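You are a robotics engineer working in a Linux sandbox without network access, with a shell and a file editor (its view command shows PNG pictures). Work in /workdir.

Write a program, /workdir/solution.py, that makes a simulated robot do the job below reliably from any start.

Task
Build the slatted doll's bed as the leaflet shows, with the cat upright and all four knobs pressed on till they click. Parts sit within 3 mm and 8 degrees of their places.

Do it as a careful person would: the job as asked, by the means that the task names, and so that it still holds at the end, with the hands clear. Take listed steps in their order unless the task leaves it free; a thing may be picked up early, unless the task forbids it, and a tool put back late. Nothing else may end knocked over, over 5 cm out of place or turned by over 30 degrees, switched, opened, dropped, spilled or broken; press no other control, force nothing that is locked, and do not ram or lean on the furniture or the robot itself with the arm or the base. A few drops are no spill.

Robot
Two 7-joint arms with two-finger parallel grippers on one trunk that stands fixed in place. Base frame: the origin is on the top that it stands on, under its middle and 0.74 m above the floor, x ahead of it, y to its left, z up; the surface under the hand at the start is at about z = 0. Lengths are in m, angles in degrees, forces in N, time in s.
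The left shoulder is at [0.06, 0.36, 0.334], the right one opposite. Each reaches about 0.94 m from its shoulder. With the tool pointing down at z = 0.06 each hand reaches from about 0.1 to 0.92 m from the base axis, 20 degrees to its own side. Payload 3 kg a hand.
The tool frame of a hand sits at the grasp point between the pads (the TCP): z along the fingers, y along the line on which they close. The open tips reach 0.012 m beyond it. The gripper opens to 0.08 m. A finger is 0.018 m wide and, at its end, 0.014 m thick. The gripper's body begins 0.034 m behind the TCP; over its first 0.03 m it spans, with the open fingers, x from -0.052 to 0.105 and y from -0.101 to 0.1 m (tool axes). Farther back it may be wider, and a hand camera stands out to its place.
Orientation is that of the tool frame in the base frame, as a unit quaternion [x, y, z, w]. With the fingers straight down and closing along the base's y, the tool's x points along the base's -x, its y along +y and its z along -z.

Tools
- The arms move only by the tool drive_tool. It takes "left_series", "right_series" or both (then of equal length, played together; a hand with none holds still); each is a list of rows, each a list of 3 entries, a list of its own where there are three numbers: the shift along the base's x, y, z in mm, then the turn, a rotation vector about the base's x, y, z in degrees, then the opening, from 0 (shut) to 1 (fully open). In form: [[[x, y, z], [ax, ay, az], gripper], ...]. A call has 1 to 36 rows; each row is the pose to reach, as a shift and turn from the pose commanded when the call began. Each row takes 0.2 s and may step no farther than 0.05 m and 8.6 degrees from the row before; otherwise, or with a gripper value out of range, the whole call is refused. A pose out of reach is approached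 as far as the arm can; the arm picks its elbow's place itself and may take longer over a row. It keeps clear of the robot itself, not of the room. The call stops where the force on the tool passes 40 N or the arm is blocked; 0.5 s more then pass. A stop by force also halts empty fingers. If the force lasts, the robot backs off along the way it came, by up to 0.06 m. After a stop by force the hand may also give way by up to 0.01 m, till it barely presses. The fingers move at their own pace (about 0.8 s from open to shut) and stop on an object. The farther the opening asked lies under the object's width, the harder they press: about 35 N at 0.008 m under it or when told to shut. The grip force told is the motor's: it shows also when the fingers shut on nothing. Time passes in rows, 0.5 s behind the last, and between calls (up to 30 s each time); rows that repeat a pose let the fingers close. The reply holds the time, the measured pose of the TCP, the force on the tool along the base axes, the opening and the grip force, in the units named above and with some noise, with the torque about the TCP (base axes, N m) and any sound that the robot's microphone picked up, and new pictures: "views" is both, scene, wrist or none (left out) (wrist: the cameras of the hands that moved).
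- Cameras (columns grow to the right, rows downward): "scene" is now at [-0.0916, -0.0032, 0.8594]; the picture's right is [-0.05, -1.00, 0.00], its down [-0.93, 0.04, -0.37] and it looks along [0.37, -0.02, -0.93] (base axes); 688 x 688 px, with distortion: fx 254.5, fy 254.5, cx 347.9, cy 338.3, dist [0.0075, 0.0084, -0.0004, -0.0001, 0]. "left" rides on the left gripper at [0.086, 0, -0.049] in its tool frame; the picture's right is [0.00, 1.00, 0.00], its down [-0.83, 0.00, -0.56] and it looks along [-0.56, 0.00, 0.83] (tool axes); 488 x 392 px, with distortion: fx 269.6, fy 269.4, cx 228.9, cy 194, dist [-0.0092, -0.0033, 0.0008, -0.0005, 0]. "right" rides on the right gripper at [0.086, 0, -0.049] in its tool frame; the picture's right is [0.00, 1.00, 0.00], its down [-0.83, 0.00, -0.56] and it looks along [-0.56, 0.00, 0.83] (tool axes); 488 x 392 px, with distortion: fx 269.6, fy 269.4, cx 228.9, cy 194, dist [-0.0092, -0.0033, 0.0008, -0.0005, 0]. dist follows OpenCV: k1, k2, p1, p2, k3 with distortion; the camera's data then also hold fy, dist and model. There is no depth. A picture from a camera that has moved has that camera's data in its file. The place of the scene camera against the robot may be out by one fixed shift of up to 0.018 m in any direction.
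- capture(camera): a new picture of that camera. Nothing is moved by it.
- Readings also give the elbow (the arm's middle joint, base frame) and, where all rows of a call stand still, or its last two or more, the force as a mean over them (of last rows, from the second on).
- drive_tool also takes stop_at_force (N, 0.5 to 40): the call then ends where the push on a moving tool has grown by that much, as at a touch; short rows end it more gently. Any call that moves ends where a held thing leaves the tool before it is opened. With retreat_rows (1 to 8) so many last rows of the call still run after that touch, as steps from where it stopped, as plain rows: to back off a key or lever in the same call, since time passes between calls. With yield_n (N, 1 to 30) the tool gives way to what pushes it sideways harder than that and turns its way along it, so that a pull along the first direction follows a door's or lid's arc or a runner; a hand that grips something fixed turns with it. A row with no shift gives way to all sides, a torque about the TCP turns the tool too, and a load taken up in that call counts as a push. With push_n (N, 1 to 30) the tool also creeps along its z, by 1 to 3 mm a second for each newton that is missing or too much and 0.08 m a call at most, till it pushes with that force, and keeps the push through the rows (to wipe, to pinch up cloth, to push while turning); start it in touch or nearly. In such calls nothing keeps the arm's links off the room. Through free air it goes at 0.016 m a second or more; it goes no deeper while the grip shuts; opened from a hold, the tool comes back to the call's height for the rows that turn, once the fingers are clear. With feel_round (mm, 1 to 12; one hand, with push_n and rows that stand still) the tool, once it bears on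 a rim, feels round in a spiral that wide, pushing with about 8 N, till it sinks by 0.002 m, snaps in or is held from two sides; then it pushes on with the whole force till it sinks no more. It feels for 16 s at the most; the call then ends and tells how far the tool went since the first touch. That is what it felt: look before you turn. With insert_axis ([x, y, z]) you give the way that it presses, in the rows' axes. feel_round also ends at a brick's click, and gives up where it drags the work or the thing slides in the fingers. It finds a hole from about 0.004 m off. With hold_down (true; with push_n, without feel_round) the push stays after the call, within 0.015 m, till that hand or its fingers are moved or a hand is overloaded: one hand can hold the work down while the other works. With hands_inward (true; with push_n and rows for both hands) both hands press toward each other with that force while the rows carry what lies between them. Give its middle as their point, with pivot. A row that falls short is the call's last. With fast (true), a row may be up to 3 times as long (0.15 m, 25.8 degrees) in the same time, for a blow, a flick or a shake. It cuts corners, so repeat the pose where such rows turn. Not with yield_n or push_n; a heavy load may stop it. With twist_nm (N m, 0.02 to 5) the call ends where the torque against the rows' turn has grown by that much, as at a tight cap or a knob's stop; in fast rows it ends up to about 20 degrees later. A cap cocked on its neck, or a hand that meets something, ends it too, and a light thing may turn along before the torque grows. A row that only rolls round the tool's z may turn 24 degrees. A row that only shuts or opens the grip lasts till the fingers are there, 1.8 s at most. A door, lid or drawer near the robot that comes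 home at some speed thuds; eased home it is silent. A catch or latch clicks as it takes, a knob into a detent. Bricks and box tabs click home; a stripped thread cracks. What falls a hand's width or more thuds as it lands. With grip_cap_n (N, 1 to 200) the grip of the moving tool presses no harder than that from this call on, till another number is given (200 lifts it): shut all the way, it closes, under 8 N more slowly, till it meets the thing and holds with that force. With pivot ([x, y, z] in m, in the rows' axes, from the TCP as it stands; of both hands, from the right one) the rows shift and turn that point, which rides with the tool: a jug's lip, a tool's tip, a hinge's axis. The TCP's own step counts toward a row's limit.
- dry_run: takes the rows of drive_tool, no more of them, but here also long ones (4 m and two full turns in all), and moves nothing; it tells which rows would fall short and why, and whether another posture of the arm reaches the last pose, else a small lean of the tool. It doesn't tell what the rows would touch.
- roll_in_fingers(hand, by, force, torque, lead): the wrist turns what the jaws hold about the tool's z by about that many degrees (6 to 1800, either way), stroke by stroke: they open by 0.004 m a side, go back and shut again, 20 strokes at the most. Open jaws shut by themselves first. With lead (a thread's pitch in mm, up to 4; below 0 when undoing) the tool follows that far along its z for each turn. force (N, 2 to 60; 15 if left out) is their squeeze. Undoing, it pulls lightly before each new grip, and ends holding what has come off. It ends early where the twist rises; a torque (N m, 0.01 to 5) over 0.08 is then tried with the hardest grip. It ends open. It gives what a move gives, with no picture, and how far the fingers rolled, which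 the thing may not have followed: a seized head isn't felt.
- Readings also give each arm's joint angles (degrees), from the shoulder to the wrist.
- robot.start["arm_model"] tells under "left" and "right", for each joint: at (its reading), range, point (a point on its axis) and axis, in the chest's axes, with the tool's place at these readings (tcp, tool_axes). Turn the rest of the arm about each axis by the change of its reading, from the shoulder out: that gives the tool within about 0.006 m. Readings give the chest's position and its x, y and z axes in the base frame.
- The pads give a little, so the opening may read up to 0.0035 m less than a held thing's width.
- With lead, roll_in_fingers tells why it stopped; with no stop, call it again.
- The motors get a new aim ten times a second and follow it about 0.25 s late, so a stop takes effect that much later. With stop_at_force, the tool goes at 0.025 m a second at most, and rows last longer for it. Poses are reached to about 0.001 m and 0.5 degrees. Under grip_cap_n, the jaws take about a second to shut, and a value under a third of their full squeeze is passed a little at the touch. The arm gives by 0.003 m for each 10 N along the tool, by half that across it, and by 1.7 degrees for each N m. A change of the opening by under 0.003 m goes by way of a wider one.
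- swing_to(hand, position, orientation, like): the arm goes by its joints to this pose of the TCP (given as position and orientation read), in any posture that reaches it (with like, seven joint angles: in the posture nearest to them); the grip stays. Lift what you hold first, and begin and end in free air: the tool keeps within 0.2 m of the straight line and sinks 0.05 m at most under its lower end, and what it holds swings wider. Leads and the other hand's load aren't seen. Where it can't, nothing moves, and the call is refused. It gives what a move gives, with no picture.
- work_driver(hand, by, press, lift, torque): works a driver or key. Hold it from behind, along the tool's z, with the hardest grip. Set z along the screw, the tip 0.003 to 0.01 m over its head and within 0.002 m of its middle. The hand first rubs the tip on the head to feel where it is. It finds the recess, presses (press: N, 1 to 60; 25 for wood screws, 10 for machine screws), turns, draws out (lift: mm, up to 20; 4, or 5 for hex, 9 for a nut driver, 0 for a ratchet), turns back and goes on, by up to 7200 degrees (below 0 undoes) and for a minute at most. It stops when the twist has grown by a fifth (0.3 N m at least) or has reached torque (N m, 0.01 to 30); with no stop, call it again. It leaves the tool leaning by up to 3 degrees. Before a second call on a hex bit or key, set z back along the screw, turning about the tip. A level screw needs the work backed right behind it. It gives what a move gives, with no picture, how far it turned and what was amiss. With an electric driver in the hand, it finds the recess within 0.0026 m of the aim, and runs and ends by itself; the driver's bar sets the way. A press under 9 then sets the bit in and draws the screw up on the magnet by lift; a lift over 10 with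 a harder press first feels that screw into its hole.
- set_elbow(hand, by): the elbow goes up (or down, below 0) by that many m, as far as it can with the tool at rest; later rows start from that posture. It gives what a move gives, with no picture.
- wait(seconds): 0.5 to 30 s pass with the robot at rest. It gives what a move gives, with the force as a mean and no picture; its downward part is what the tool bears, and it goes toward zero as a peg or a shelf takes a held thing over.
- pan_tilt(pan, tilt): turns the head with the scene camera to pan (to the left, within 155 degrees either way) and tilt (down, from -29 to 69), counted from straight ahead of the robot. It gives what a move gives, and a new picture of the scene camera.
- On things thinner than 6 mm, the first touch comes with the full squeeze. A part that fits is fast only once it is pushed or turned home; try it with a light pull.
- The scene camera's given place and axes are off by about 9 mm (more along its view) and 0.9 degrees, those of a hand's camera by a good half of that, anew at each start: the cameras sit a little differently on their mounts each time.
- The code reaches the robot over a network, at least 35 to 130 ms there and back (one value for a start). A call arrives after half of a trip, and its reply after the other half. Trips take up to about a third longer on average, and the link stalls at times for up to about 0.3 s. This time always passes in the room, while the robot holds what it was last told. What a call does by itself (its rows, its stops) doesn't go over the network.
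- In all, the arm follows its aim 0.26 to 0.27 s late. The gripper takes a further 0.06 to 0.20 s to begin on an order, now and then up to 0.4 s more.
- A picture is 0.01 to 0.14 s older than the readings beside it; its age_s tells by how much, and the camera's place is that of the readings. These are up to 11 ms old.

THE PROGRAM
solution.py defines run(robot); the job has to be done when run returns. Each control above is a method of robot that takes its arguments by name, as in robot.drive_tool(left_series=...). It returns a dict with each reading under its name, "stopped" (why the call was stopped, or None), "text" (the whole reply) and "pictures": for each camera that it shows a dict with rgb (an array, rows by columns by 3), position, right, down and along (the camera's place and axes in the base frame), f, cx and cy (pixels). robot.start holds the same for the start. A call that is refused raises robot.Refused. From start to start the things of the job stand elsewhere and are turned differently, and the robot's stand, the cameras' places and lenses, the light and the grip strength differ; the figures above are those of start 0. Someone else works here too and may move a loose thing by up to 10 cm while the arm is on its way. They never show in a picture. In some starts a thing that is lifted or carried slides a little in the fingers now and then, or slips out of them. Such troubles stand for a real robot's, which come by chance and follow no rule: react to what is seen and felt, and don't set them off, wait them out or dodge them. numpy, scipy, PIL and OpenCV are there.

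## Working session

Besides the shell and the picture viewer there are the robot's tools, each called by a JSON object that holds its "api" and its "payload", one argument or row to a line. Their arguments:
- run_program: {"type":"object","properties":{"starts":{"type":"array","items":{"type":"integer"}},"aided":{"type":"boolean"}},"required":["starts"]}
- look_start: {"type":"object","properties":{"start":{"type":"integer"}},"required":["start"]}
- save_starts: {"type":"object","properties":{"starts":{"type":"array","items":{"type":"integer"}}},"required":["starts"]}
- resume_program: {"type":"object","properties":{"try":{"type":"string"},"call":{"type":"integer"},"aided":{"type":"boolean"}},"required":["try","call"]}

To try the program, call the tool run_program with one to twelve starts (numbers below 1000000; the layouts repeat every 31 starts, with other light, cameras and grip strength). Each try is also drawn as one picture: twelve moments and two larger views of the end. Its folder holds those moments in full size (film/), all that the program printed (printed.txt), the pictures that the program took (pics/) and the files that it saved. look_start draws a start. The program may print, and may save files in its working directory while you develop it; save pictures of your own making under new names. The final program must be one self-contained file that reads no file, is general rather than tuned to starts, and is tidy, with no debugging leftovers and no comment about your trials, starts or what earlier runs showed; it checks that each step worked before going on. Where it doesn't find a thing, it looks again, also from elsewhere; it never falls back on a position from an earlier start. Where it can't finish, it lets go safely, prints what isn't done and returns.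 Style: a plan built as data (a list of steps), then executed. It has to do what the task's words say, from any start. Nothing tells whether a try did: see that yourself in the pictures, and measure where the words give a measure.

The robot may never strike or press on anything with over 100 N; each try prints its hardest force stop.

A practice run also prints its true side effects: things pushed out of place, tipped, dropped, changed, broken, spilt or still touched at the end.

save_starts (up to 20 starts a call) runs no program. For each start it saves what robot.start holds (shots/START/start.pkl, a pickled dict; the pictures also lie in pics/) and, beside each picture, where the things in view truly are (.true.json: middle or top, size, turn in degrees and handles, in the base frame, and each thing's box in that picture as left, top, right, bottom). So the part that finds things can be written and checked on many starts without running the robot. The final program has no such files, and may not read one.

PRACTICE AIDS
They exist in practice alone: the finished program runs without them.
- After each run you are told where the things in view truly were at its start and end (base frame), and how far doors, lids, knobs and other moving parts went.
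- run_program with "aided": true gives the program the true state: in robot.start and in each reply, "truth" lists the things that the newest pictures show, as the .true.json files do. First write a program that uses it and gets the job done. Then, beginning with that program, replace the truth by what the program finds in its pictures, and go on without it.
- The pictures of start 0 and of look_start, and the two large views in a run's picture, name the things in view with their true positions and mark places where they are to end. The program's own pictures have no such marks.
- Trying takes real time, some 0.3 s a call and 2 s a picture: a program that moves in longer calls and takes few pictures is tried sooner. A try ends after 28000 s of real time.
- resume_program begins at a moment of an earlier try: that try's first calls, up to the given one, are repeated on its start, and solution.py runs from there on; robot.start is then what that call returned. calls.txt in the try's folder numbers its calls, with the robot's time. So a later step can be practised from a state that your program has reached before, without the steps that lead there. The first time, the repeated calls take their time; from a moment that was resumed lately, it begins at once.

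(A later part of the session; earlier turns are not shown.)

View /workdir/tmp/o0.png

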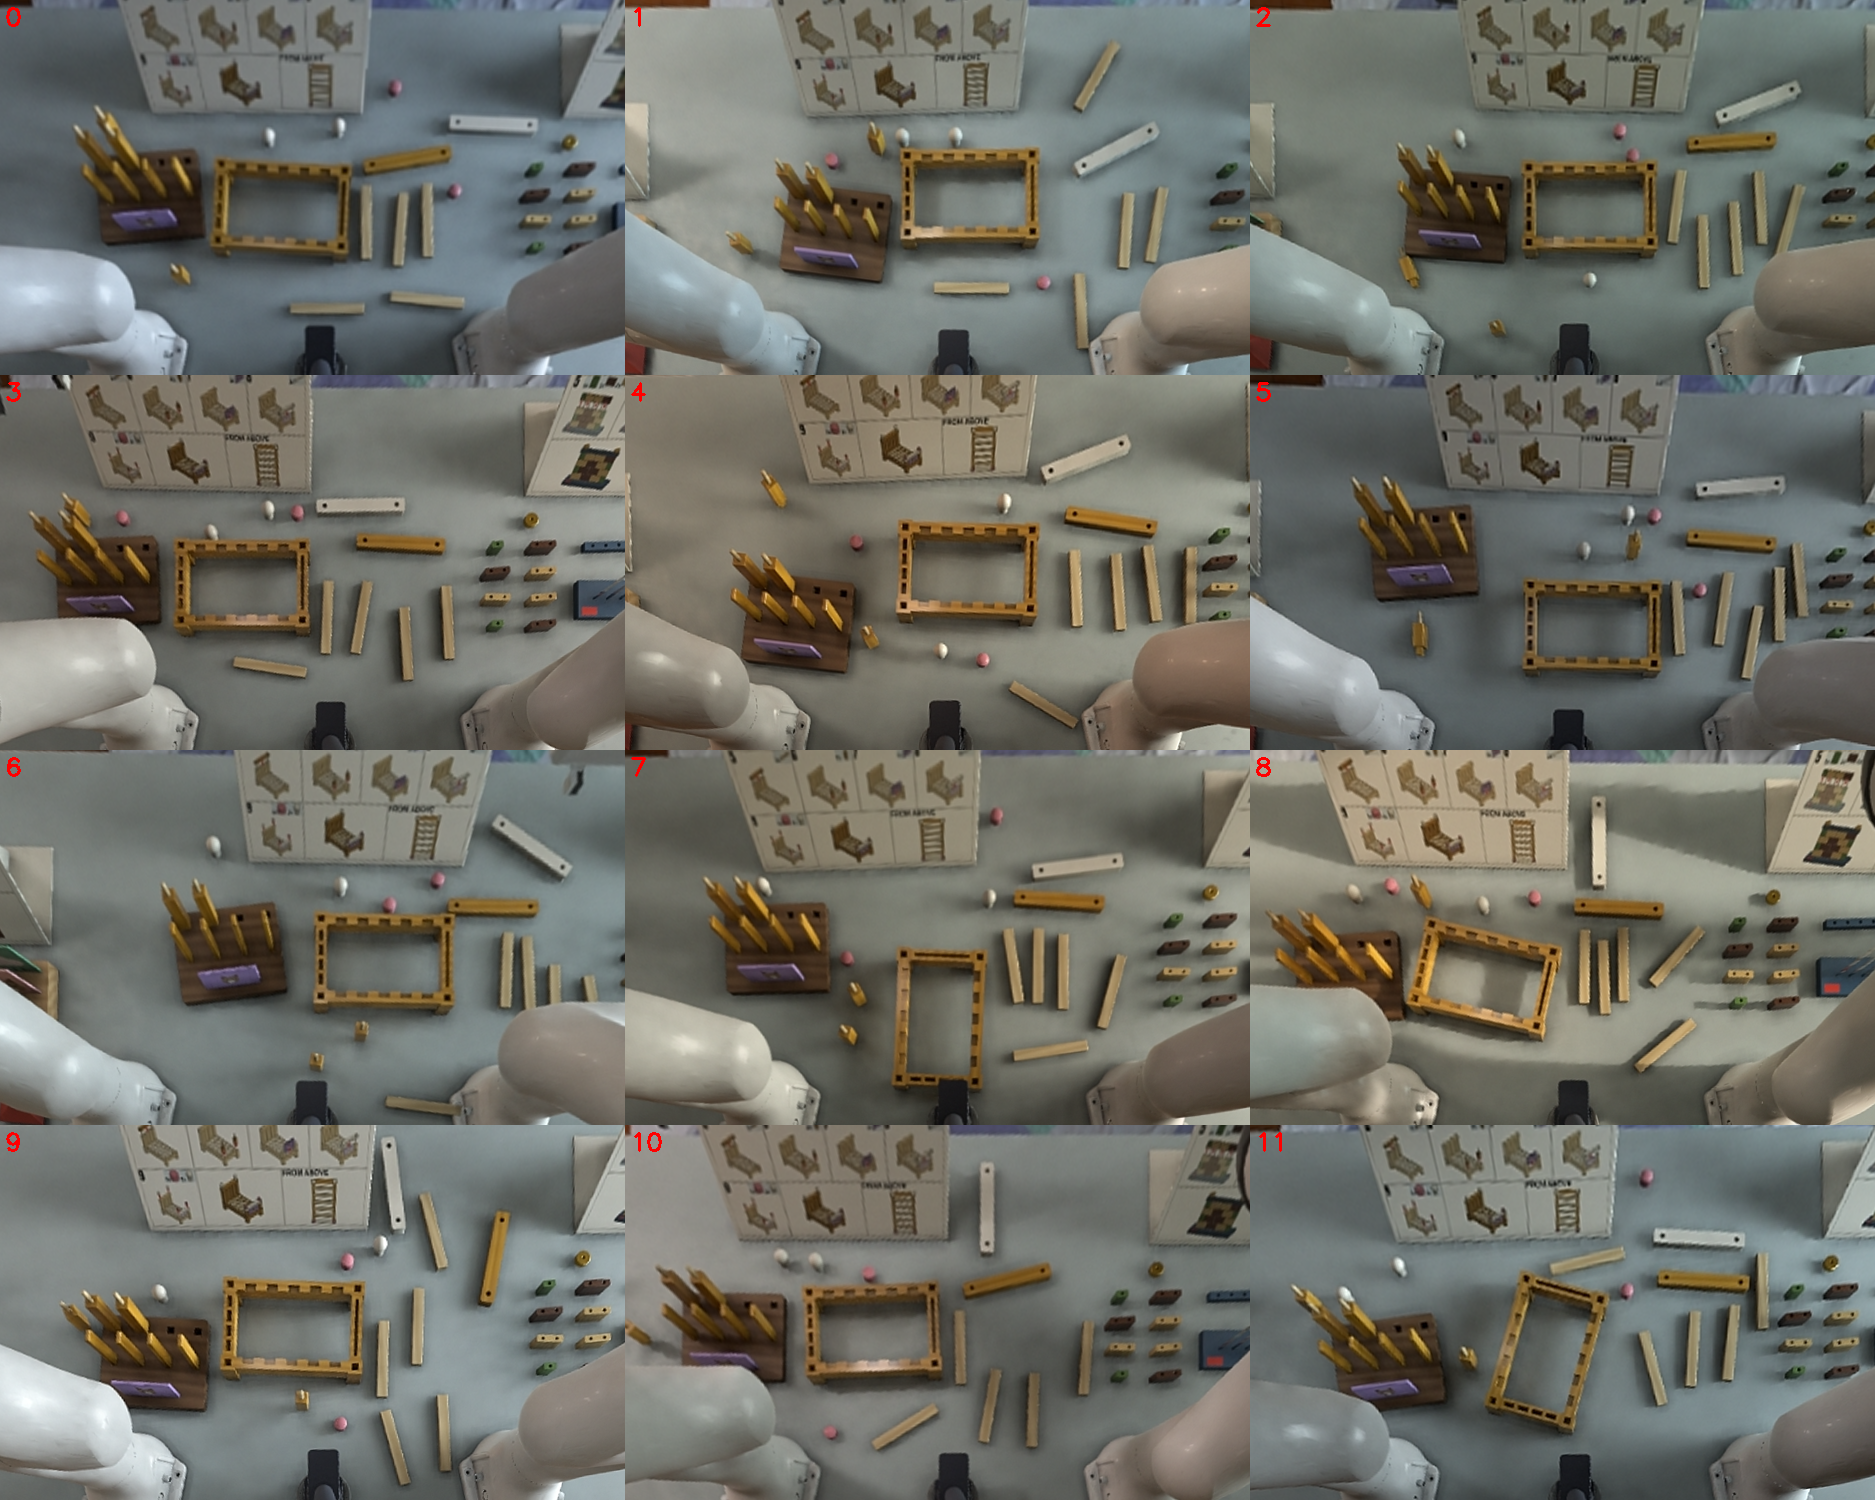

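View /workdir/tmp/o1.png

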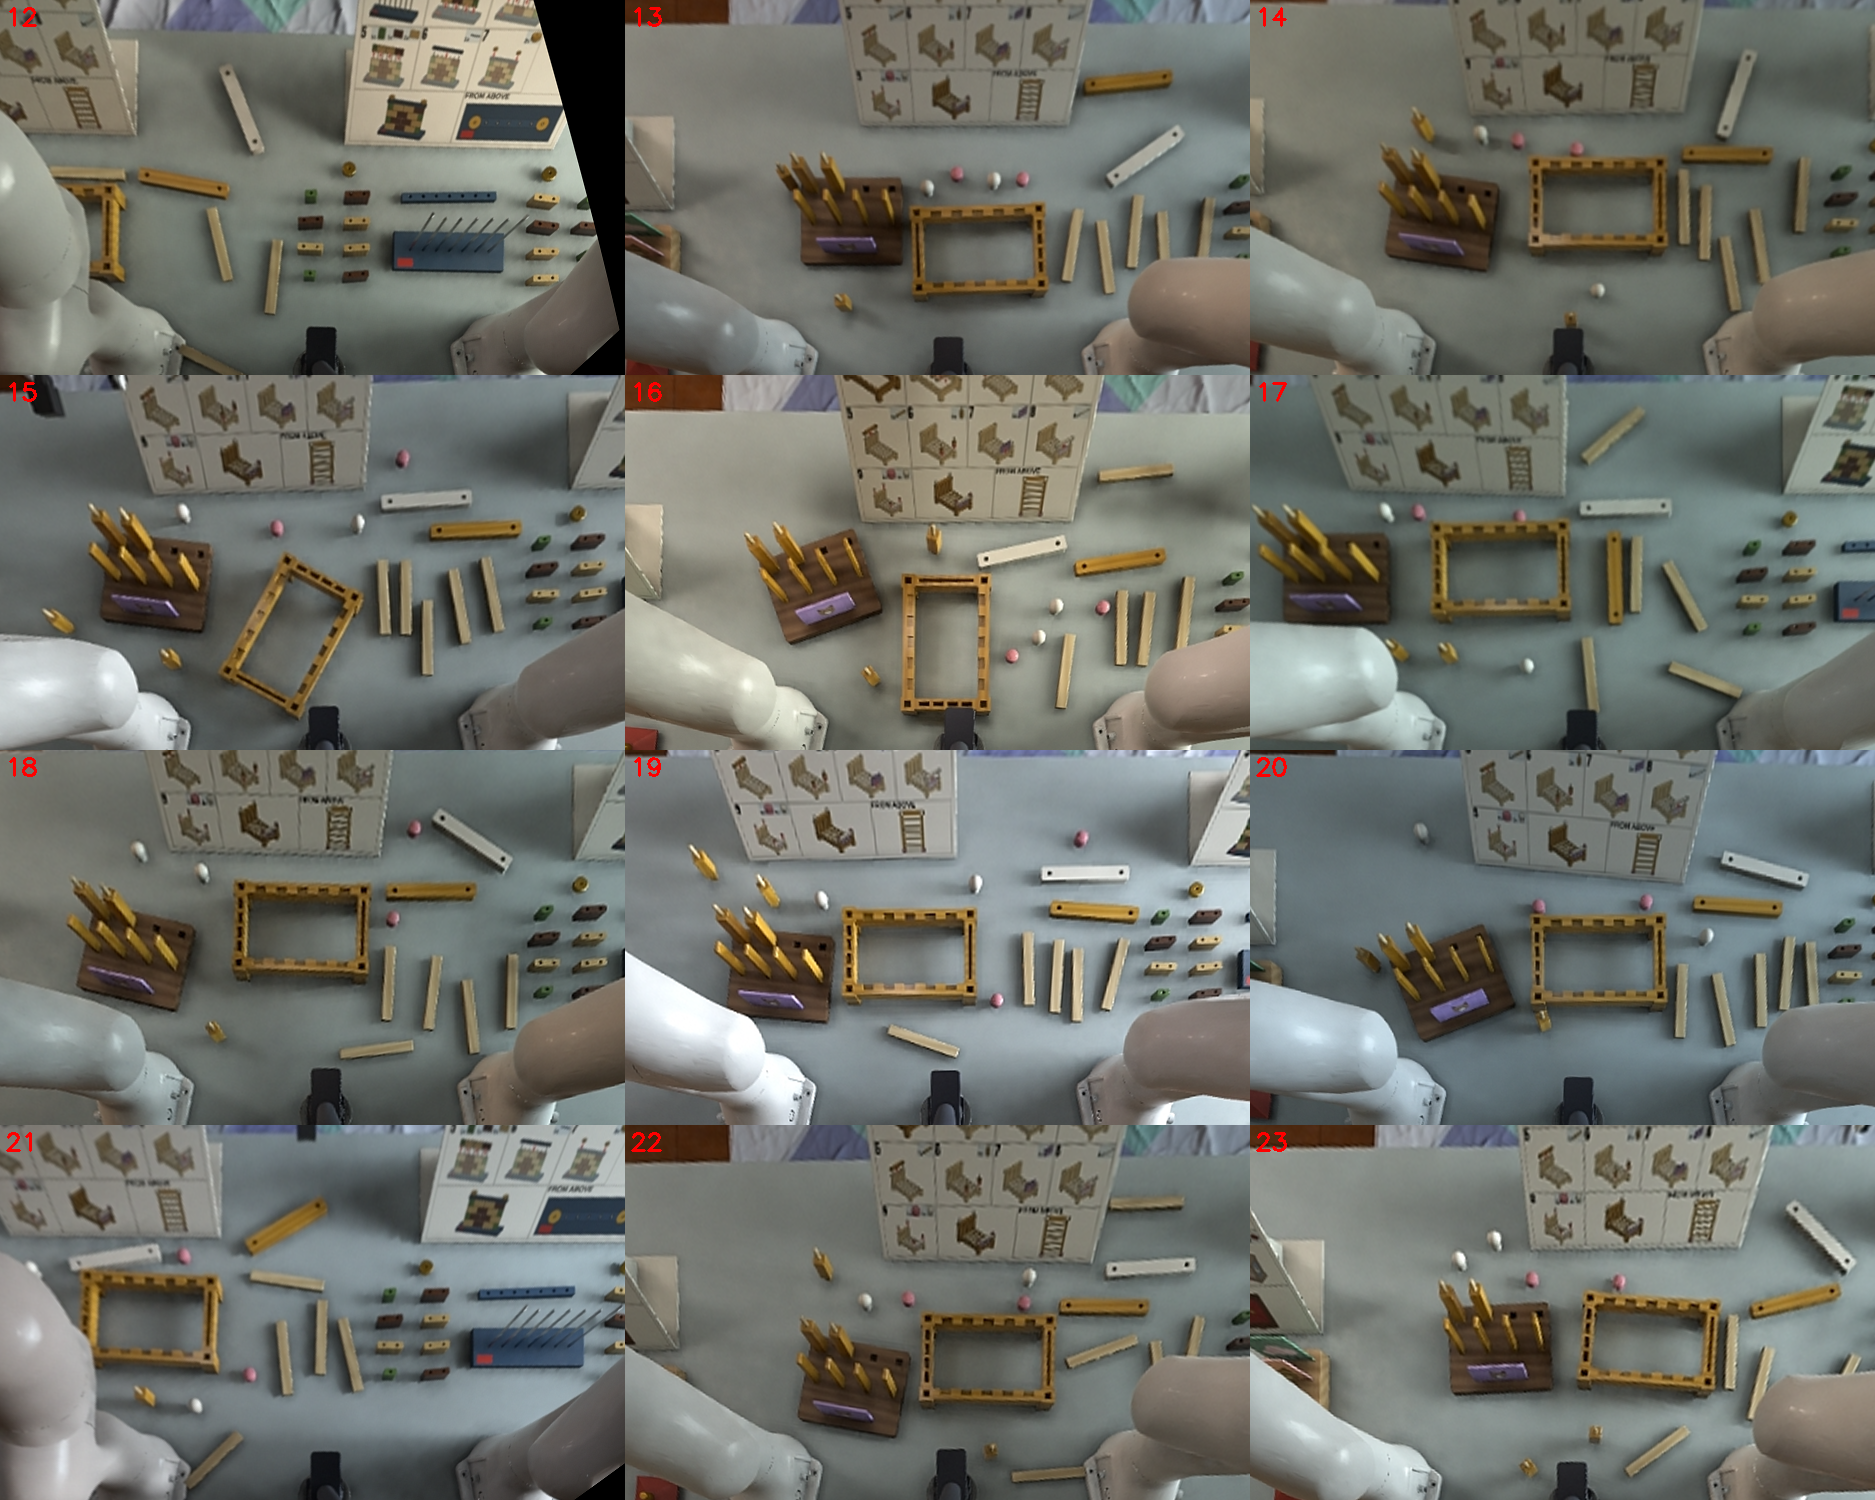

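View /workdir/tmp/o2.png

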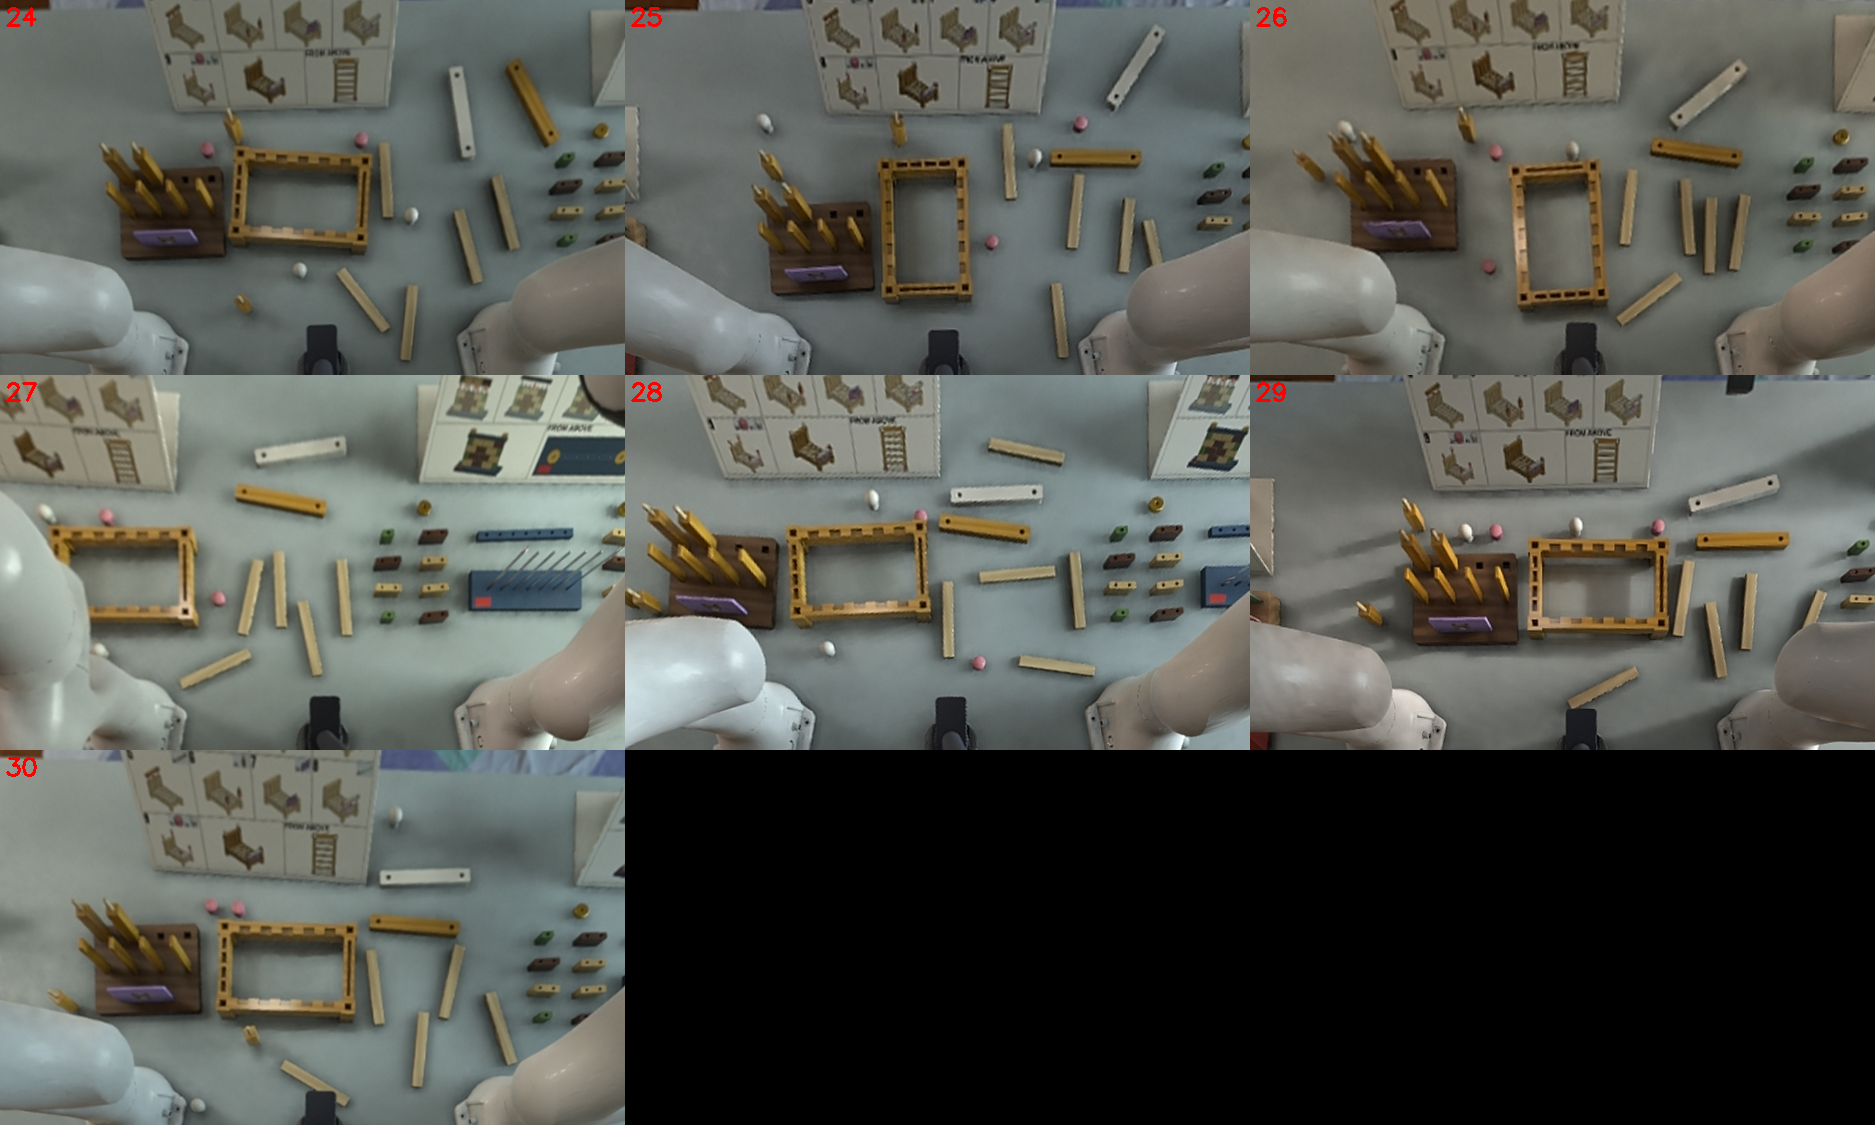

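```bash
cd /workdir; cat > tmp/ls2.py <<'E'
import json
for s in range(31):
    d=json.load(open(f'shots/{s}/pics/000_scene.true.json'))
    out={}
    for x in d['things']:
        n=x['name']
        if n=='headboard slat' or n=='tall bed post': continue
        out.setdefault(n.split()[0]+n.split()[-1][0],[]).append("(%d,%d,%d|%d%s)"%(x['centre'][0]*1000,x['centre'][1]*1000,x['centre'][2]*1000,x['yaw'],'' if x['tilt']==0 else ' T%d'%x['tilt']))
    print(s,' '.join(k+''.join(v) for k,v in out.items()))
E
python3 tmp/ls2.py
cat > solution.py <<'E'
import numpy as np, os, sys, pickle
from scipy.spatial.transform import Rotation as Rot

DOWN = Rot.from_quat([0,1,0,0])
def run(robot):
    print(os.getcwd(), os.listdir('.'), sys.version, os.path.exists('/workdir/tmp'))
    st={'r':robot.start}
    def goto(h,p,R,g=1.0,views='wrist'):
        r=st['r']; p0=np.array(r[h+'_position']); R0=Rot.from_quat(r[h+'_orientation'])
        d=np.array(p)-p0; w=(R*R0.inv()).as_rotvec(degrees=True)
        n=int(max(1,np.ceil(np.linalg.norm(d)/0.04),np.ceil(np.linalg.norm(w)/8)))
        rows=[[list(d*1000*k/n),list(w*k/n),g] for k in range(1,n+1)]
        rows+= [rows[-1]]
        kw={h+'_series':rows}
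        if views: kw['views']=views
        st['r']=robot.drive_tool(**kw)
        print(h,np.round(p,3),st['r'][h+'_position'],st['r'][h+'_joint angles'],st['r']['stopped'])
        return st['r']
    def cam(h,c,yaw,tilt,views='wrist'):
        R=Rot.from_euler('z',yaw,degrees=True)*Rot.from_euler('y',-tilt,degrees=True)*DOWN
        return goto(h,np.array(c)-R.apply([0.086,0,-0.049]),R,views=views)
    goto('right',[0.45,-0.35,0.36],DOWN,views=None)
    r=goto('left',[0.36,0.288,0.36],DOWN,views=None)
    print(r['text'])
    for z,x in [(0.29,0.43),(0.21,0.40)]:
      for y in [0.26,0.14,0.03]:
        cam('left',[x,y,z],0,20)
    cam('left',[0.36,0.14,0.30],0,10)
    cam('left',[0.22,0.07,0.25],0,-15)
    cam('left',[0.26,0.15,0.17],0,-15)
    cam('left',[0.26,-0.01,0.17],0,-15)
    cam('left',[0.26,0.07,0.27],0,-15,views=None)
    cam('left',[0.18,0.33,0.27],0,0)
    cam('left',[0.16,0.31,0.16],0,20)
    cam('left',[0.2,0.33,0.3],0,0,views=None)
    cam('left',[0.32,0.33,0.28],0,-20)
    goto('left',[0.36,0.35,0.36],DOWN,views=None)
    cam('right',[0.34,-0.2,0.2],0,0)
    cam('right',[0.2,-0.17,0.2],0,0)
    cam('right',[0.42,-0.3,0.12],0,0)
    r=cam('right',[0.3,-0.3,0.3],0,0,views='both')
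    print(r['text'])
    print(r.keys())
    print(r.get('truth'))
    print(robot.dry_run(right_series=[[[-300,0,-300],[0,0,0],1]]))
E
```

```text
0 dollf(315,71,25|-93) bedl(301,-94,6|-90)(286,-163,6|-95)(305,-217,6|-90)(129,-14,6|0)(146,-214,6|174) footboardp(290,327,40|-85) headr(425,-178,8|-170) shortp(474,400,43|-10)(187,266,43|-83)
1 dollf(340,-29,25|-90) bedl(175,-34,6|180)(592,-279,6|-120)(288,-337,6|-94)(130,-249,6|93)(299,-396,6|-100) footboardp(221,240,40|-97) shortp(447,149,43|-20)(251,407,43|-81) footr(446,-316,8|-152)
2 dollf(315,-30,25|-90) bedl(330,-207,6|-97)(240,-260,6|-89)(266,-325,6|-87)(329,-376,6|-87)(302,-435,6|-106) footboardp(250,239,40|-95) headr(460,-317,8|3) shortp(209,334,11|111 T90)(79,150,43|105)
3 dollf(315,170,25|-90) bedl(265,5,6|-92)(265,-65,6|-100)(165,119,6|171)(212,-154,6|-87)(255,-238,6|-87) footboardp(274,443,40|-88) headr(413,-143,8|-3) shortp(460,494,43|-19) footr(487,-62,8|1)
4 dollf(329,-45,25|-92) bedl(307,-255,6|-88)(299,-337,6|93)(83,-190,6|-32)(310,-478,6|89)(315,-403,6|-84) footboardp(186,289,40|-98) headr(434,-324,8|-10) shortp(483,314,43|42)(207,140,43|-154)
5 dollf(246,-45,25|-90) bedl(277,-216,6|-87)(229,-365,6|-100)(295,-307,6|-98)(354,-460,6|-86)(305,-419,6|-90) footboardp(337,280,40|-86) headr(430,-323,8|-5) shortp(401,-123,43|3)(240,292,11|-90 T90)
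6 dollf(315,-130,25|-90) bedl(49,-213,6|-7)(317,-374,6|-92)(311,-417,6|-88)(255,-469,6|-89)(235,-547,6|-80) footboardp(277,154,40|-82) headr(439,-346,8|180) shortp(123,-6,43|-100)(181,-88,43|-92)
7 dollf(201,26,25|-2) bedl(317,-119,6|-81)(317,-168,6|-90)(305,-217,6|-90)(266,-313,6|-105)(150,-192,6|9) footboardp(287,346,40|-88) headr(443,-208,8|-4) shortp(248,184,43|-60)(172,202,43|72)
8 dollf(285,165,25|-103) bedl(321,-27,6|-91)(300,-65,6|-88)(326,-104,6|-90)(163,-186,6|40)(342,-211,6|48) headr(436,-96,8|-3) shortp(448,287,43|58) footr(568,-57,8|90) ballk(460,425,17|176)
9 dollf(314,53,25|-92) bedl(269,-117,6|-92)(98,-140,6|105)(332,-185,6|-92)(125,-234,6|-88)(516,-217,6|-77) footboardp(201,325,40|-93) headr(461,-334,8|-101) shortp(179,38,43|-95)(337,455,43|-66)
10 dollf(324,155,25|-88) bedl(305,-15,6|-89)(189,-75,6|-100)(147,95,6|32)(180,-161,6|-92)(284,-266,6|-94) footboardp(262,437,40|-91) headr(437,-108,8|14) shortp(321,614,43|49) footr(579,-68,8|-90)
11 dollf(280,50,25|-16) bedl(260,-156,6|-76)(470,-29,6|13)(296,-234,6|-94)(307,-309,6|83)(407,-371,6|90) footboardp(210,352,40|-83) headr(427,-255,8|-5) shortp(268,198,43|-8)(381,498,43|171)
12 dollf(265,520,25|-90) bedl(392,463,6|179)(82,522,6|28)(256,200,6|-76)(17,208,6|-26)(194,92,6|85) footboardp(94,800,40|-90) headr(375,272,8|170) shortp(60,659,43|28)(332,939,43|-24)
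13 dollf(255,-57,25|92) bedl(277,-247,6|-100)(253,-313,6|96)(305,-373,6|-96)(271,-430,6|-87)(299,-514,6|-98) footboardp(263,195,40|-90) headr(607,-361,8|-174) shortp(398,314,43|-60)(153,205,43|4)
14 dollf(324,-52,25|-89) bedl(334,-224,6|-89)(305,-266,6|-91)(204,-316,6|99)(259,-374,6|-81)(360,-457,6|-94) footboardp(242,260,40|-98) headr(438,-308,8|0) shortp(468,281,43|146)(102,-3,43|-174)
15 dollf(223,59,25|150) bedl(306,-123,6|-89)(305,-166,6|-91)(225,-207,6|-91)(285,-271,6|-81)(307,-335,6|-80) footboardp(283,333,40|-98) headr(433,-304,8|-179) shortp(261,502,43|133)(184,290,43|-74)
16 dollf(208,29,25|1) bedl(167,-208,6|84)(562,-341,6|6)(255,-317,6|-90)(253,-365,6|-95)(283,-441,6|-96) footboardp(270,259,40|-70) headr(384,-311,8|9) shortp(144,172,43|-141)(407,55,43|72)
17 dollf(352,150,25|-89) bedl(628,-63,6|-139)(159,-19,6|95)(356,-109,6|-91)(150,-242,6|-21)(313,-203,6|-62) footboardp(286,476,40|-90) headr(347,-67,8|91) shortp(193,251,43|-72)(199,347,43|47)
18 dollf(355,47,25|-92) bedl(133,-102,6|7)(265,-125,6|87)(249,-371,6|89)(246,-213,6|-97)(199,-289,6|-84) footboardp(255,392,40|-103) headr(447,-209,8|1) shortp(159,213,43|122) footr(548,-290,8|-34)
19 dollf(315,70,25|-90) bedl(154,46,6|-19)(301,-167,6|-89)(286,-224,6|-93)(268,-266,6|-90)(290,-342,6|-105) footboardp(223,338,40|-95) headr(415,-299,8|176) shortp(490,472,43|103)(436,348,43|-146)
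20 dollf(313,-37,25|-89) bedl(297,-469,6|94)(250,-205,6|-92)(233,-291,6|-78)(273,-366,6|92)(307,-417,6|-94) footboardp(221,227,40|-68) headr(439,-317,8|-3) shortp(195,69,43|-65)(309,405,43|66)
21 dollf(343,335,25|-93) bedl(435,71,6|-9)(78,219,6|-135)(281,77,6|-84)(322,4,6|-92)(288,-54,6|103) footboardp(191,660,40|-78) headr(543,73,8|30) shortp(328,503,43|-72)(194,344,43|85)
22 dollf(262,-70,25|-92) bedl(586,-393,6|-179)(43,-193,6|4)(289,-302,6|-161)(235,-416,6|-84)(284,-482,6|-102) footboardp(161,209,40|-101) headr(377,-306,8|-1) shortp(82,-75,43|103)(448,251,43|-100)
23 dollf(318,-142,25|-94) bedl(313,-311,6|-93)(249,-369,6|77)(116,-164,6|36)(239,-525,6|-116) footboardp(257,145,40|-87) headr(414,-437,8|13) shortp(76,86,43|134)(139,-41,43|-94) footr(542,-487,8|-46)
24 dollf(328,34,25|-95) bedl(141,-81,6|126)(376,-132,6|-88)(94,-170,6|82)(241,-290,6|-76)(306,-364,6|-77) footboardp(257,288,40|-89) headr(519,-423,8|116) shortp(130,147,43|38)(466,159,43|139)
25 dollf(280,35,25|-179) bedl(426,-130,6|-87)(326,-260,6|-96)(111,-227,6|95)(277,-360,6|-95)(235,-417,6|-79) footboardp(193,239,40|-87) headr(430,-300,8|-1) shortp(400,328,43|10)(468,86,43|24)
26 dollf(254,42,25|4) bedl(321,-93,6|-96)(303,-208,6|-86)(143,-133,6|-142)(267,-252,6|-91)(274,-309,6|-98) footboardp(257,342,40|-88) headr(428,-224,8|172) shortp(454,216,43|-96)(377,510,43|-40)
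27 dollf(315,370,25|-90) bedl(149,207,6|24)(287,136,6|-103)(303,79,6|-89)(208,21,6|-79)(287,-47,6|94) footboardp(263,645,40|-90) headr(473,74,8|-11) shortp(208,759,43|-21)(153,602,43|35)
28 dollf(325,167,25|-88) bedl(245,1,6|-90)(331,-134,6|4)(568,-156,6|-13)(152,-210,6|-9)(298,-251,6|94) footboardp(264,441,40|-94) headr(420,-73,8|-9) shortp(287,612,43|150)(275,570,43|6)
29 dollf(315,-30,25|-90) bedl(307,-197,6|-98)(226,-260,6|-81)(281,-323,6|-94)(133,-42,6|27)(251,-437,6|69) footboardp(241,225,40|-89) headr(418,-310,8|1) shortp(262,398,43|85)(446,317,43|102)
30 dollf(315,70,25|-90) bedl(298,-101,6|-82)(106,12,6|151)(178,-193,6|-94)(313,-252,6|-101)(224,-352,6|-71) footboardp(257,341,40|-87) headr(421,-176,8|-3) shortp(186,133,43|107)(243,489,43|48)
```

{"api": "run_program", "payload": {
  "starts": [0],
  "aided": true
}}

```text
start 0: the program ran to its end; ended at 36 s after 23 calls; force stops 0; side effects: none; picture: runs/004_start0/film.png
truly, at the start (base frame, m): doll bed frame middle [0.315, 0.071, 0.025], turned -93.0 degrees; bed lath middle [0.301, -0.094, 0.006], turned -90.0 degrees; bed lath middle [0.286, -0.163, 0.006], turned -95.0 degrees; bed lath middle [0.305, -0.217, 0.006], turned -90.0 degrees; bed lath middle [0.129, -0.014, 0.006], turned 0.0 degrees; bed lath middle [0.146, -0.214, 0.006], turned 174.0 degrees; headboard slat middle [0.346, 0.407, 0.06], turned -85.0 degrees; headboard slat middle [0.35, 0.356, 0.06], turned -85.0 degrees; headboard slat middle [0.354, 0.304, 0.06], turned -85.0 degrees; headboard slat middle [0.358, 0.252, 0.06], turned -85.0 degrees; footboard panel middle [0.29, 0.327, 0.04], turned -85.0 degrees; tall bed post middle [0.407, 0.412, 0.069], turned -85.0 degrees; tall bed post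 middle [0.412, 0.361, 0.069], turned -85.0 degrees; head rail middle [0.425, -0.178, 0.008], turned -170.0 degrees; short bed post middle [0.474, 0.4, 0.043], turned -10.0 degrees; short bed post middle [0.187, 0.266, 0.043], turned -83.0 degrees
truly, at the end (base frame, m): doll bed frame middle [0.315, 0.071, 0.025], turned -93.0 degrees; bed lath middle [0.301, -0.094, 0.006], turned -90.0 degrees; bed lath middle [0.286, -0.163, 0.006], turned -95.0 degrees; bed lath middle [0.305, -0.217, 0.006], turned -90.0 degrees; bed lath middle [0.129, -0.014, 0.006], turned 0.0 degrees; bed lath middle [0.146, -0.214, 0.006], turned 174.0 degrees; headboard slat middle [0.346, 0.407, 0.06], turned -85.0 degrees; headboard slat middle [0.35, 0.356, 0.06], turned -85.0 degrees; headboard slat middle [0.354, 0.304, 0.06], turned -85.0 degrees; headboard slat middle [0.358, 0.252, 0.06], turned -85.0 degrees; footboard panel middle [0.29, 0.327, 0.04], turned -85.0 degrees; tall bed post middle [0.407, 0.412, 0.069], turned -85.0 degrees; tall bed post middle [0.412, 0.361, 0.069], turned -85.0 degrees; head rail middle [0.425, -0.178, 0.008], turned -170.0 degrees; short bed post middle [0.474, 0.4, 0.043], turned -10.0 degrees; short bed post middle [0.187, 0.266, 0.043], turned -83.0 degrees
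last pose from here)", 'right hand would fall short': "row 1 (row 1: the arm would meet the robot's body; short by 0.315 m and 0.0 degrees; no clear posture reaches the last pose from here)", 'truth': [{'name': 'doll bed frame', 'centre': [0.315, 0.071, 0.025], 'size': [0.26, 0.17, 0.05], 'yaw': -93.0, 'tilt': 0, 'foot_top_z': [0.0, 0.05]}, {'name': 'bed lath', 'centre': [0.301, -0.094, 0.006], 'size': [0.02, 0.147, 0.011], 'yaw': -90.0, 'tilt': 0, 'foot_top_z': [0.0, 0.011]}, {'name': 'bed lath', 'centre': [0.286, -0.163, 0.006], 'size': [0.02, 0.147, 0.011], 'yaw': -95.0, 'tilt': 0, 'foot_top_z': [0.0, 0.011]}, {'name': 'bed lath', 'centre': [0.305, -0.217, 0.006], 'size': [0.02, 0.147, 0.011], 'yaw': -90.0, 'tilt': 0, 'foot_top_z': [0.0, 0.011]}, {'name': 'bed lath', 'centre': [0.129, -0.014, 0.006], 'size': [0.02, 0.147, 0.011], 'yaw': 0.0, 'tilt': 0, 'foot_top_z': [0.0, 0.011]}, {'name': 'bed lath', 'centre': [0.146, -0.214, 0.006], 'size': [0.02, 0.147, 0.011], 'yaw': 174.0, 'tilt': 0, 'foot_top_z': [0.0, 0.011]}, {'name': 'headboard slat', 'centre': [0.346, 0.407, 0.06], 'size': [0.008, 0.02, 0.107], 'yaw': -85.0, 'tilt': 0, 'foot_top_z': [0.006, 0.113]}, {'name': 'headboard slat', 'centre': [0.35, 0.356, 0.06], 'size': [0.008, 0.02, 0.107], 'yaw': -85.0, 'tilt': 0, 'foot_top_z': [0.006, 0.113]}, {'name': 'headboard slat', 'centre': [0.354, 0.304, 0.06], 'size': [0.008, 0.02, 0.107], 'yaw': -85.0, 'tilt': 0, 'foot_top_z': [0.006, 0.113]}, {'name': 'headboard slat', 'centre': [0.358, 0.252, 0.06], 'size': [0.008, 0.02, 0.107], 'yaw': -85.0, 'tilt': 0, 'foot_top_z': [0.006, 0.113]}, {'name': 'footboard panel', 'centre': [0.29, 0.327, 0.04], 'size': [0.104, 0.006, 0.067], 'yaw': -85.0, 'tilt': 0, 'foot_top_z': [0.006, 0.073]}, {'name': 'tall bed post', 'centre': [0.407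, 0.412, 0.069], 'size': [0.022, 0.022, 0.126], 'yaw': -85.0, 'tilt': 0, 'foot_top_z': [0.006, 0.132]}, {'name': 'tall bed post', 'centre': [0.412, 0.361, 0.069], 'size': [0.022, 0.022, 0.126], 'yaw': -85.0, 'tilt': 0, 'foot_top_z': [0.006, 0.132]}, {'name': 'head rail', 'centre': [0.425, -0.178, 0.008], 'size': [0.026, 0.176, 0.016], 'yaw': -170.0, 'tilt': 0, 'foot_top_z': [0.0, 0.016]}, {'name': 'short bed post', 'centre': [0.474, 0.4, 0.043], 'size': [0.022, 0.022, 0.086], 'yaw': -10.0, 'tilt': 0, 'foot_top_z': [0.0, 0.086]}, {'name': 'short bed post', 'centre': [0.187, 0.266, 0.043], 'size': [0.022, 0.022, 0.086], 'yaw': -83.0, 'tilt': 0, 'foot_top_z': [0.0, 0.086]}], 'pictures': {}}
```

```bash
cd /workdir; ls runs/004_start0 runs/004_start0/pics | head -70; cut -c1-400 runs/004_start0/printed.txt | head -90; cat runs/004_start0/calls.txt | head -5
```

```text
runs/004_start0:
calls.txt
film
film.png
pics
printed.txt
solution.py

runs/004_start0/pics:
000_left.json
000_left.png
000_right.json
000_right.png
000_scene.json
000_scene.png
003_left.json
003_left.png
005_left.json
005_left.png
006_left.json
006_left.png
007_left.json
007_left.png
009_left.json
009_left.png
010_left.json
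010_left.png
011_left.json
011_left.png
012_left.json
012_left.png
014_left.json
014_left.png
015_left.json
015_left.png
017_left.json
017_left.png
019_left.json
019_left.png
021_left.json
021_left.png
023_right.json
023_right.png
025_right.json
025_right.png
026_right.json
026_right.png
027_right.json
027_right.png
027_scene.json
027_scene.png
/workdir/runs/004_start0 ['.link', 'solution.py', 'printed.txt', 'pics'] 3.13.15 (main, Aug  5 2026, 12:25:43) [GCC 15.3.0] True
right [ 0.45 -0.35  0.36] [0.4514, -0.3493, 0.3619] [8.1, -29.1, -5.8, 143.0, -3.0, 65.9, 4.2] None
left [0.36  0.288 0.36 ] [0.358, 0.2863, 0.3603] [7.6, -46.5, 5.4, 154.9, 4.1, 71.4, 10.0] None
t: 3.5
left_position: [0.358, 0.2863, 0.3603]
left_orientation: [0.0, 1.0, 0.0, 0.001]
left_ft_force: [0.3, 0.2, 0.3]
left_ft_torque: [-0.02, 0.0, -0.03]
left_grip_width: 0.0798
left_finger_force: 0.1
left_joint angles: [7.6, -46.5, 5.4, 154.9, 4.1, 71.4, 10.0]
left_elbow: [-0.1121, 0.3747, 0.6107]
right_position: [0.4517, -0.3489, 0.3619]
right_orientation: [0.0, 1.0, 0.0, 0.0]
right_ft_force: [-0.9, 0.5, 0.5]
right_ft_torque: [-0.01, 0.0, -0.02]
right_grip_width: 0.0797
right_finger_force: 0.2
right_joint angles: [8.1, -29.0, -5.8, 143.0, -3.1, 66.0, 4.3]
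right_elbow: [-0.0183, -0.38, 0.6525]
left joints allow a turn about the tool's z of: [280.0, -140.0]
chest position: [-0.0001, 0.0001, 0.3339]
chest axes: [[1.0, 0.0001, 0.0], [-0.0001, 1.0, 0.0], [0.0, 0.0, 1.0]]
head pan, tilt: [-2.7, 68.0]
left [0.528 0.26  0.273] [0.5273, 0.2609, 0.2733] [1.5, -14.6, 11.2, 150.7, -3.6, 24.6, 16.2] None
left [0.528 0.14  0.273] [0.5312, 0.1409, 0.2721] [2.6, -7.5, 23.2, 142.3, -12.6, 26.8, 36.3] None
left [0.528 0.03  0.273] [0.5281, 0.0303, 0.2744] [6.4, 2.4, 30.4, 129.9, -24.3, 34.0, 55.1] None
left [0.498 0.26  0.193] [0.4961, 0.2585, 0.193] [-1.8, -7.6, 13.9, 158.7, -14.6, 9.6, 26.4] None
left [0.498 0.14  0.193] [0.4949, 0.1406, 0.1957] [-1.2, -2.0, 26.7, 149.6, -28.3, 15.9, 51.6] None
left [0.498 0.03  0.193] [0.4977, 0.0301, 0.1908] [6.2, 9.2, 30.5, 135.5, -40.3, 25.5, 70.9] None
left [0.453 0.14  0.267] [0.4568, 0.1395, 0.2687] [5.1, -16.6, 25.5, 148.0, 3.0, 38.3, 28.3] None
left [0.29 0.07 0.18] [0.2888, 0.07, 0.1787] [18.3, -11.3, 30.4, 153.5, 22.7, 48.7, 30.7] None
left [0.33 0.15 0.1 ] [0.328, 0.1537, 0.0993] [11.2, 0.4, 24.3, 158.6, 15.1, 34.4, 22.0] None
left [ 0.33 -0.01  0.1 ] [0.3333, -0.0111, 0.102] [22.2, 16.0, 27.8, 138.1, 6.4, 37.9, 44.2] None
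left [0.33 0.07 0.2 ] [0.3324, 0.0702, 0.2019] [16.4, -8.9, 26.8, 147.1, 18.2, 53.2, 30.2] None
left [0.266 0.33  0.221] [0.2762, 0.2812, 0.2129] [-36.3, -95.2, 65.8, 173.7, 65.1, 100.3, -30.8] None
left [0.258 0.31  0.143] [0.276, 0.2809, 0.2131] [-36.4, -95.1, 65.7, 173.6, 65.0, 100.4, -30.7] None
left [0.286 0.33  0.251] [0.276, 0.2859, 0.2163] [-36.7, -95.3, 64.7, 174.0, 64.2, 100.1, -31.4] None
left [0.384 0.33  0.205] [0.2761, 0.2858, 0.2163] [-36.7, -95.3, 64.7, 174.0, 64.2, 100.1, -31.4] None
left [0.36 0.35 0.36] [0.2761, 0.2858, 0.2163] [-36.7, -95.3, 64.7, 174.0, 64.2, 100.1, -31.4] None
right [ 0.426 -0.2    0.151] [0.4267, -0.2013, 0.1476] [16.2, -4.3, 7.4, 156.3, 1.1, 28.0, 22.6] None
right [ 0.286 -0.17   0.151] [0.2858, -0.1719, 0.1533] [14.0, -26.9, 34.7, 173.7, 28.8, 32.2, 20.7] None
right [ 0.506 -0.3    0.071] [0.5017, -0.2986, 0.0714] [-14.4, 16.1, 19.4, 146.7, -16.4, 18.9, 19.7] None
right [ 0.386 -0.3    0.251] [0.3863, -0.2965, 0.2497] [-9.6, -34.7, 22.3, 162.8, 16.2, 50.9, -1.3] None
t: 35.4
left_position: [0.2764, 0.2856, 0.2167]
left_orientation: [0.0, 1.0, -0.002, -0.022]
left_ft_force: [-0.7, 0.0, 0.8]
left_ft_torque: [0.01, -0.01, 0.0]
left_grip_width: 0.0798
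left_finger_force: 0.1
left_joint angles: [-36.8, -95.2, 64.6, 173.9, 64.1, 100.0, -31.4]
left_elbow: [-0.1494, 0.1089, 0.3411]
right_position: [0.3863, -0.2965, 0.2497]
right_orientation: [0.0, 1.0, 0.0, 0.0]
right_ft_force: [-0.2, -0.2, 0.9]
right_ft_torque: [0.0, 0.02, -0.05]
right_grip_width: 0.0797
right_finger_force: 0.1
right_joint angles: [-9.6, -34.7, 22.3, 162.8, 16.2, 50.9, -1.3]
right_elbow: [-0.0526, -0.3083, 0.6382]
right joints allow a turn about the tool's z of: [150.0, -270.0]
chest position: [-0.0001, 0.0001, 0.3339]
chest axes: [[1.0, -0.0001, 0.0], [0.0001, 1.0, 0.0], [0.0, 0.0, 1.0]]
head pan, tilt: [-2.7, 68.0]
dict_keys(['stopped', 'text', 't', 'left_position', 'left_orientation', 'left_ft_force', 'left_ft_torque', 'left_grip_width', 'left_finger_force', 'left_joint angles', 'left_elbow', 'right_position', 'right_orientation', 'right_ft_force', 'right_ft_torque', 'right_grip_width', 'right_finger_force', 'right_joint angles', 'right_elbow', "right joints allow a turn about the tool's z of", 'chest posit
[{'name': 'doll bed frame', 'centre': [0.315, 0.071, 0.025], 'size': [0.26, 0.17, 0.05], 'yaw': -93.0, 'tilt': 0, 'foot_top_z': [0.0, 0.05]}, {'name': 'bed lath', 'centre': [0.301, -0.094, 0.006], 'size': [0.02, 0.147, 0.011], 'yaw': -90.0, 'tilt': 0, 'foot_top_z': [0.0, 0.011]}, {'name': 'bed lath', 'centre': [0.286, -0.163, 0.006], 'size': [0.02, 0.147, 0.011], 'yaw': -95.0, 'tilt': 0, 'foot_top
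{'stopped': None, 'text': "right hand would fall short: row 1 (row 1: the arm would meet the robot's body; short by 0.315 m and 0.0 degrees; no clear posture reaches the last pose from here)", 'right hand would fall short': "row 1 (row 1: the arm would meet the robot's body; short by 0.315 m and 0.0 degrees; no clear posture reaches the last pose from here)", 'truth': [{'name': 'doll bed frame', '
1 2.0 s drive_tool
2 3.5 s drive_tool
3 5.3 s drive_tool
4 6.9 s drive_tool
5 8.3 s drive_tool
```

```bash
cd /workdir; cat > tmp/mont.py <<'E'
import cv2,numpy as np,sys
# usage: mont.py out cols scale rot files...
out,cols,sc,rot=sys.argv[1],int(sys.argv[2]),float(sys.argv[3]),int(sys.argv[4])
ims=[]
for f in sys.argv[5:]:
    im=cv2.imread(f)
    if rot: im=im[::-1,::-1]
    im=cv2.resize(im,None,fx=sc,fy=sc,interpolation=cv2.INTER_CUBIC if sc>1 else cv2.INTER_AREA)
    cv2.putText(im,f.split('/')[-1][:-4],(3,14),0,0.5,(0,0,255),1)
    ims.append(im)
H=max(i.shape[0] for i in ims);W=max(i.shape[1] for i in ims)
ims=[np.pad(i,((0,H-i.shape[0]),(0,W-i.shape[1]),(0,0))) for i in ims]
while len(ims)%cols: ims.append(ims[0]*0)
cv2.imwrite(out,np.vstack([np.hstack(ims[i:i+cols]) for i in range(0,len(ims),cols)]))
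E
P=runs/004_start0/pics; python3 tmp/mont.py tmp/a.png 2 2 1 $P/003_left.png $P/006_left.png $P/007_left.png $P/010_left.png
```

```text
(no output)
```

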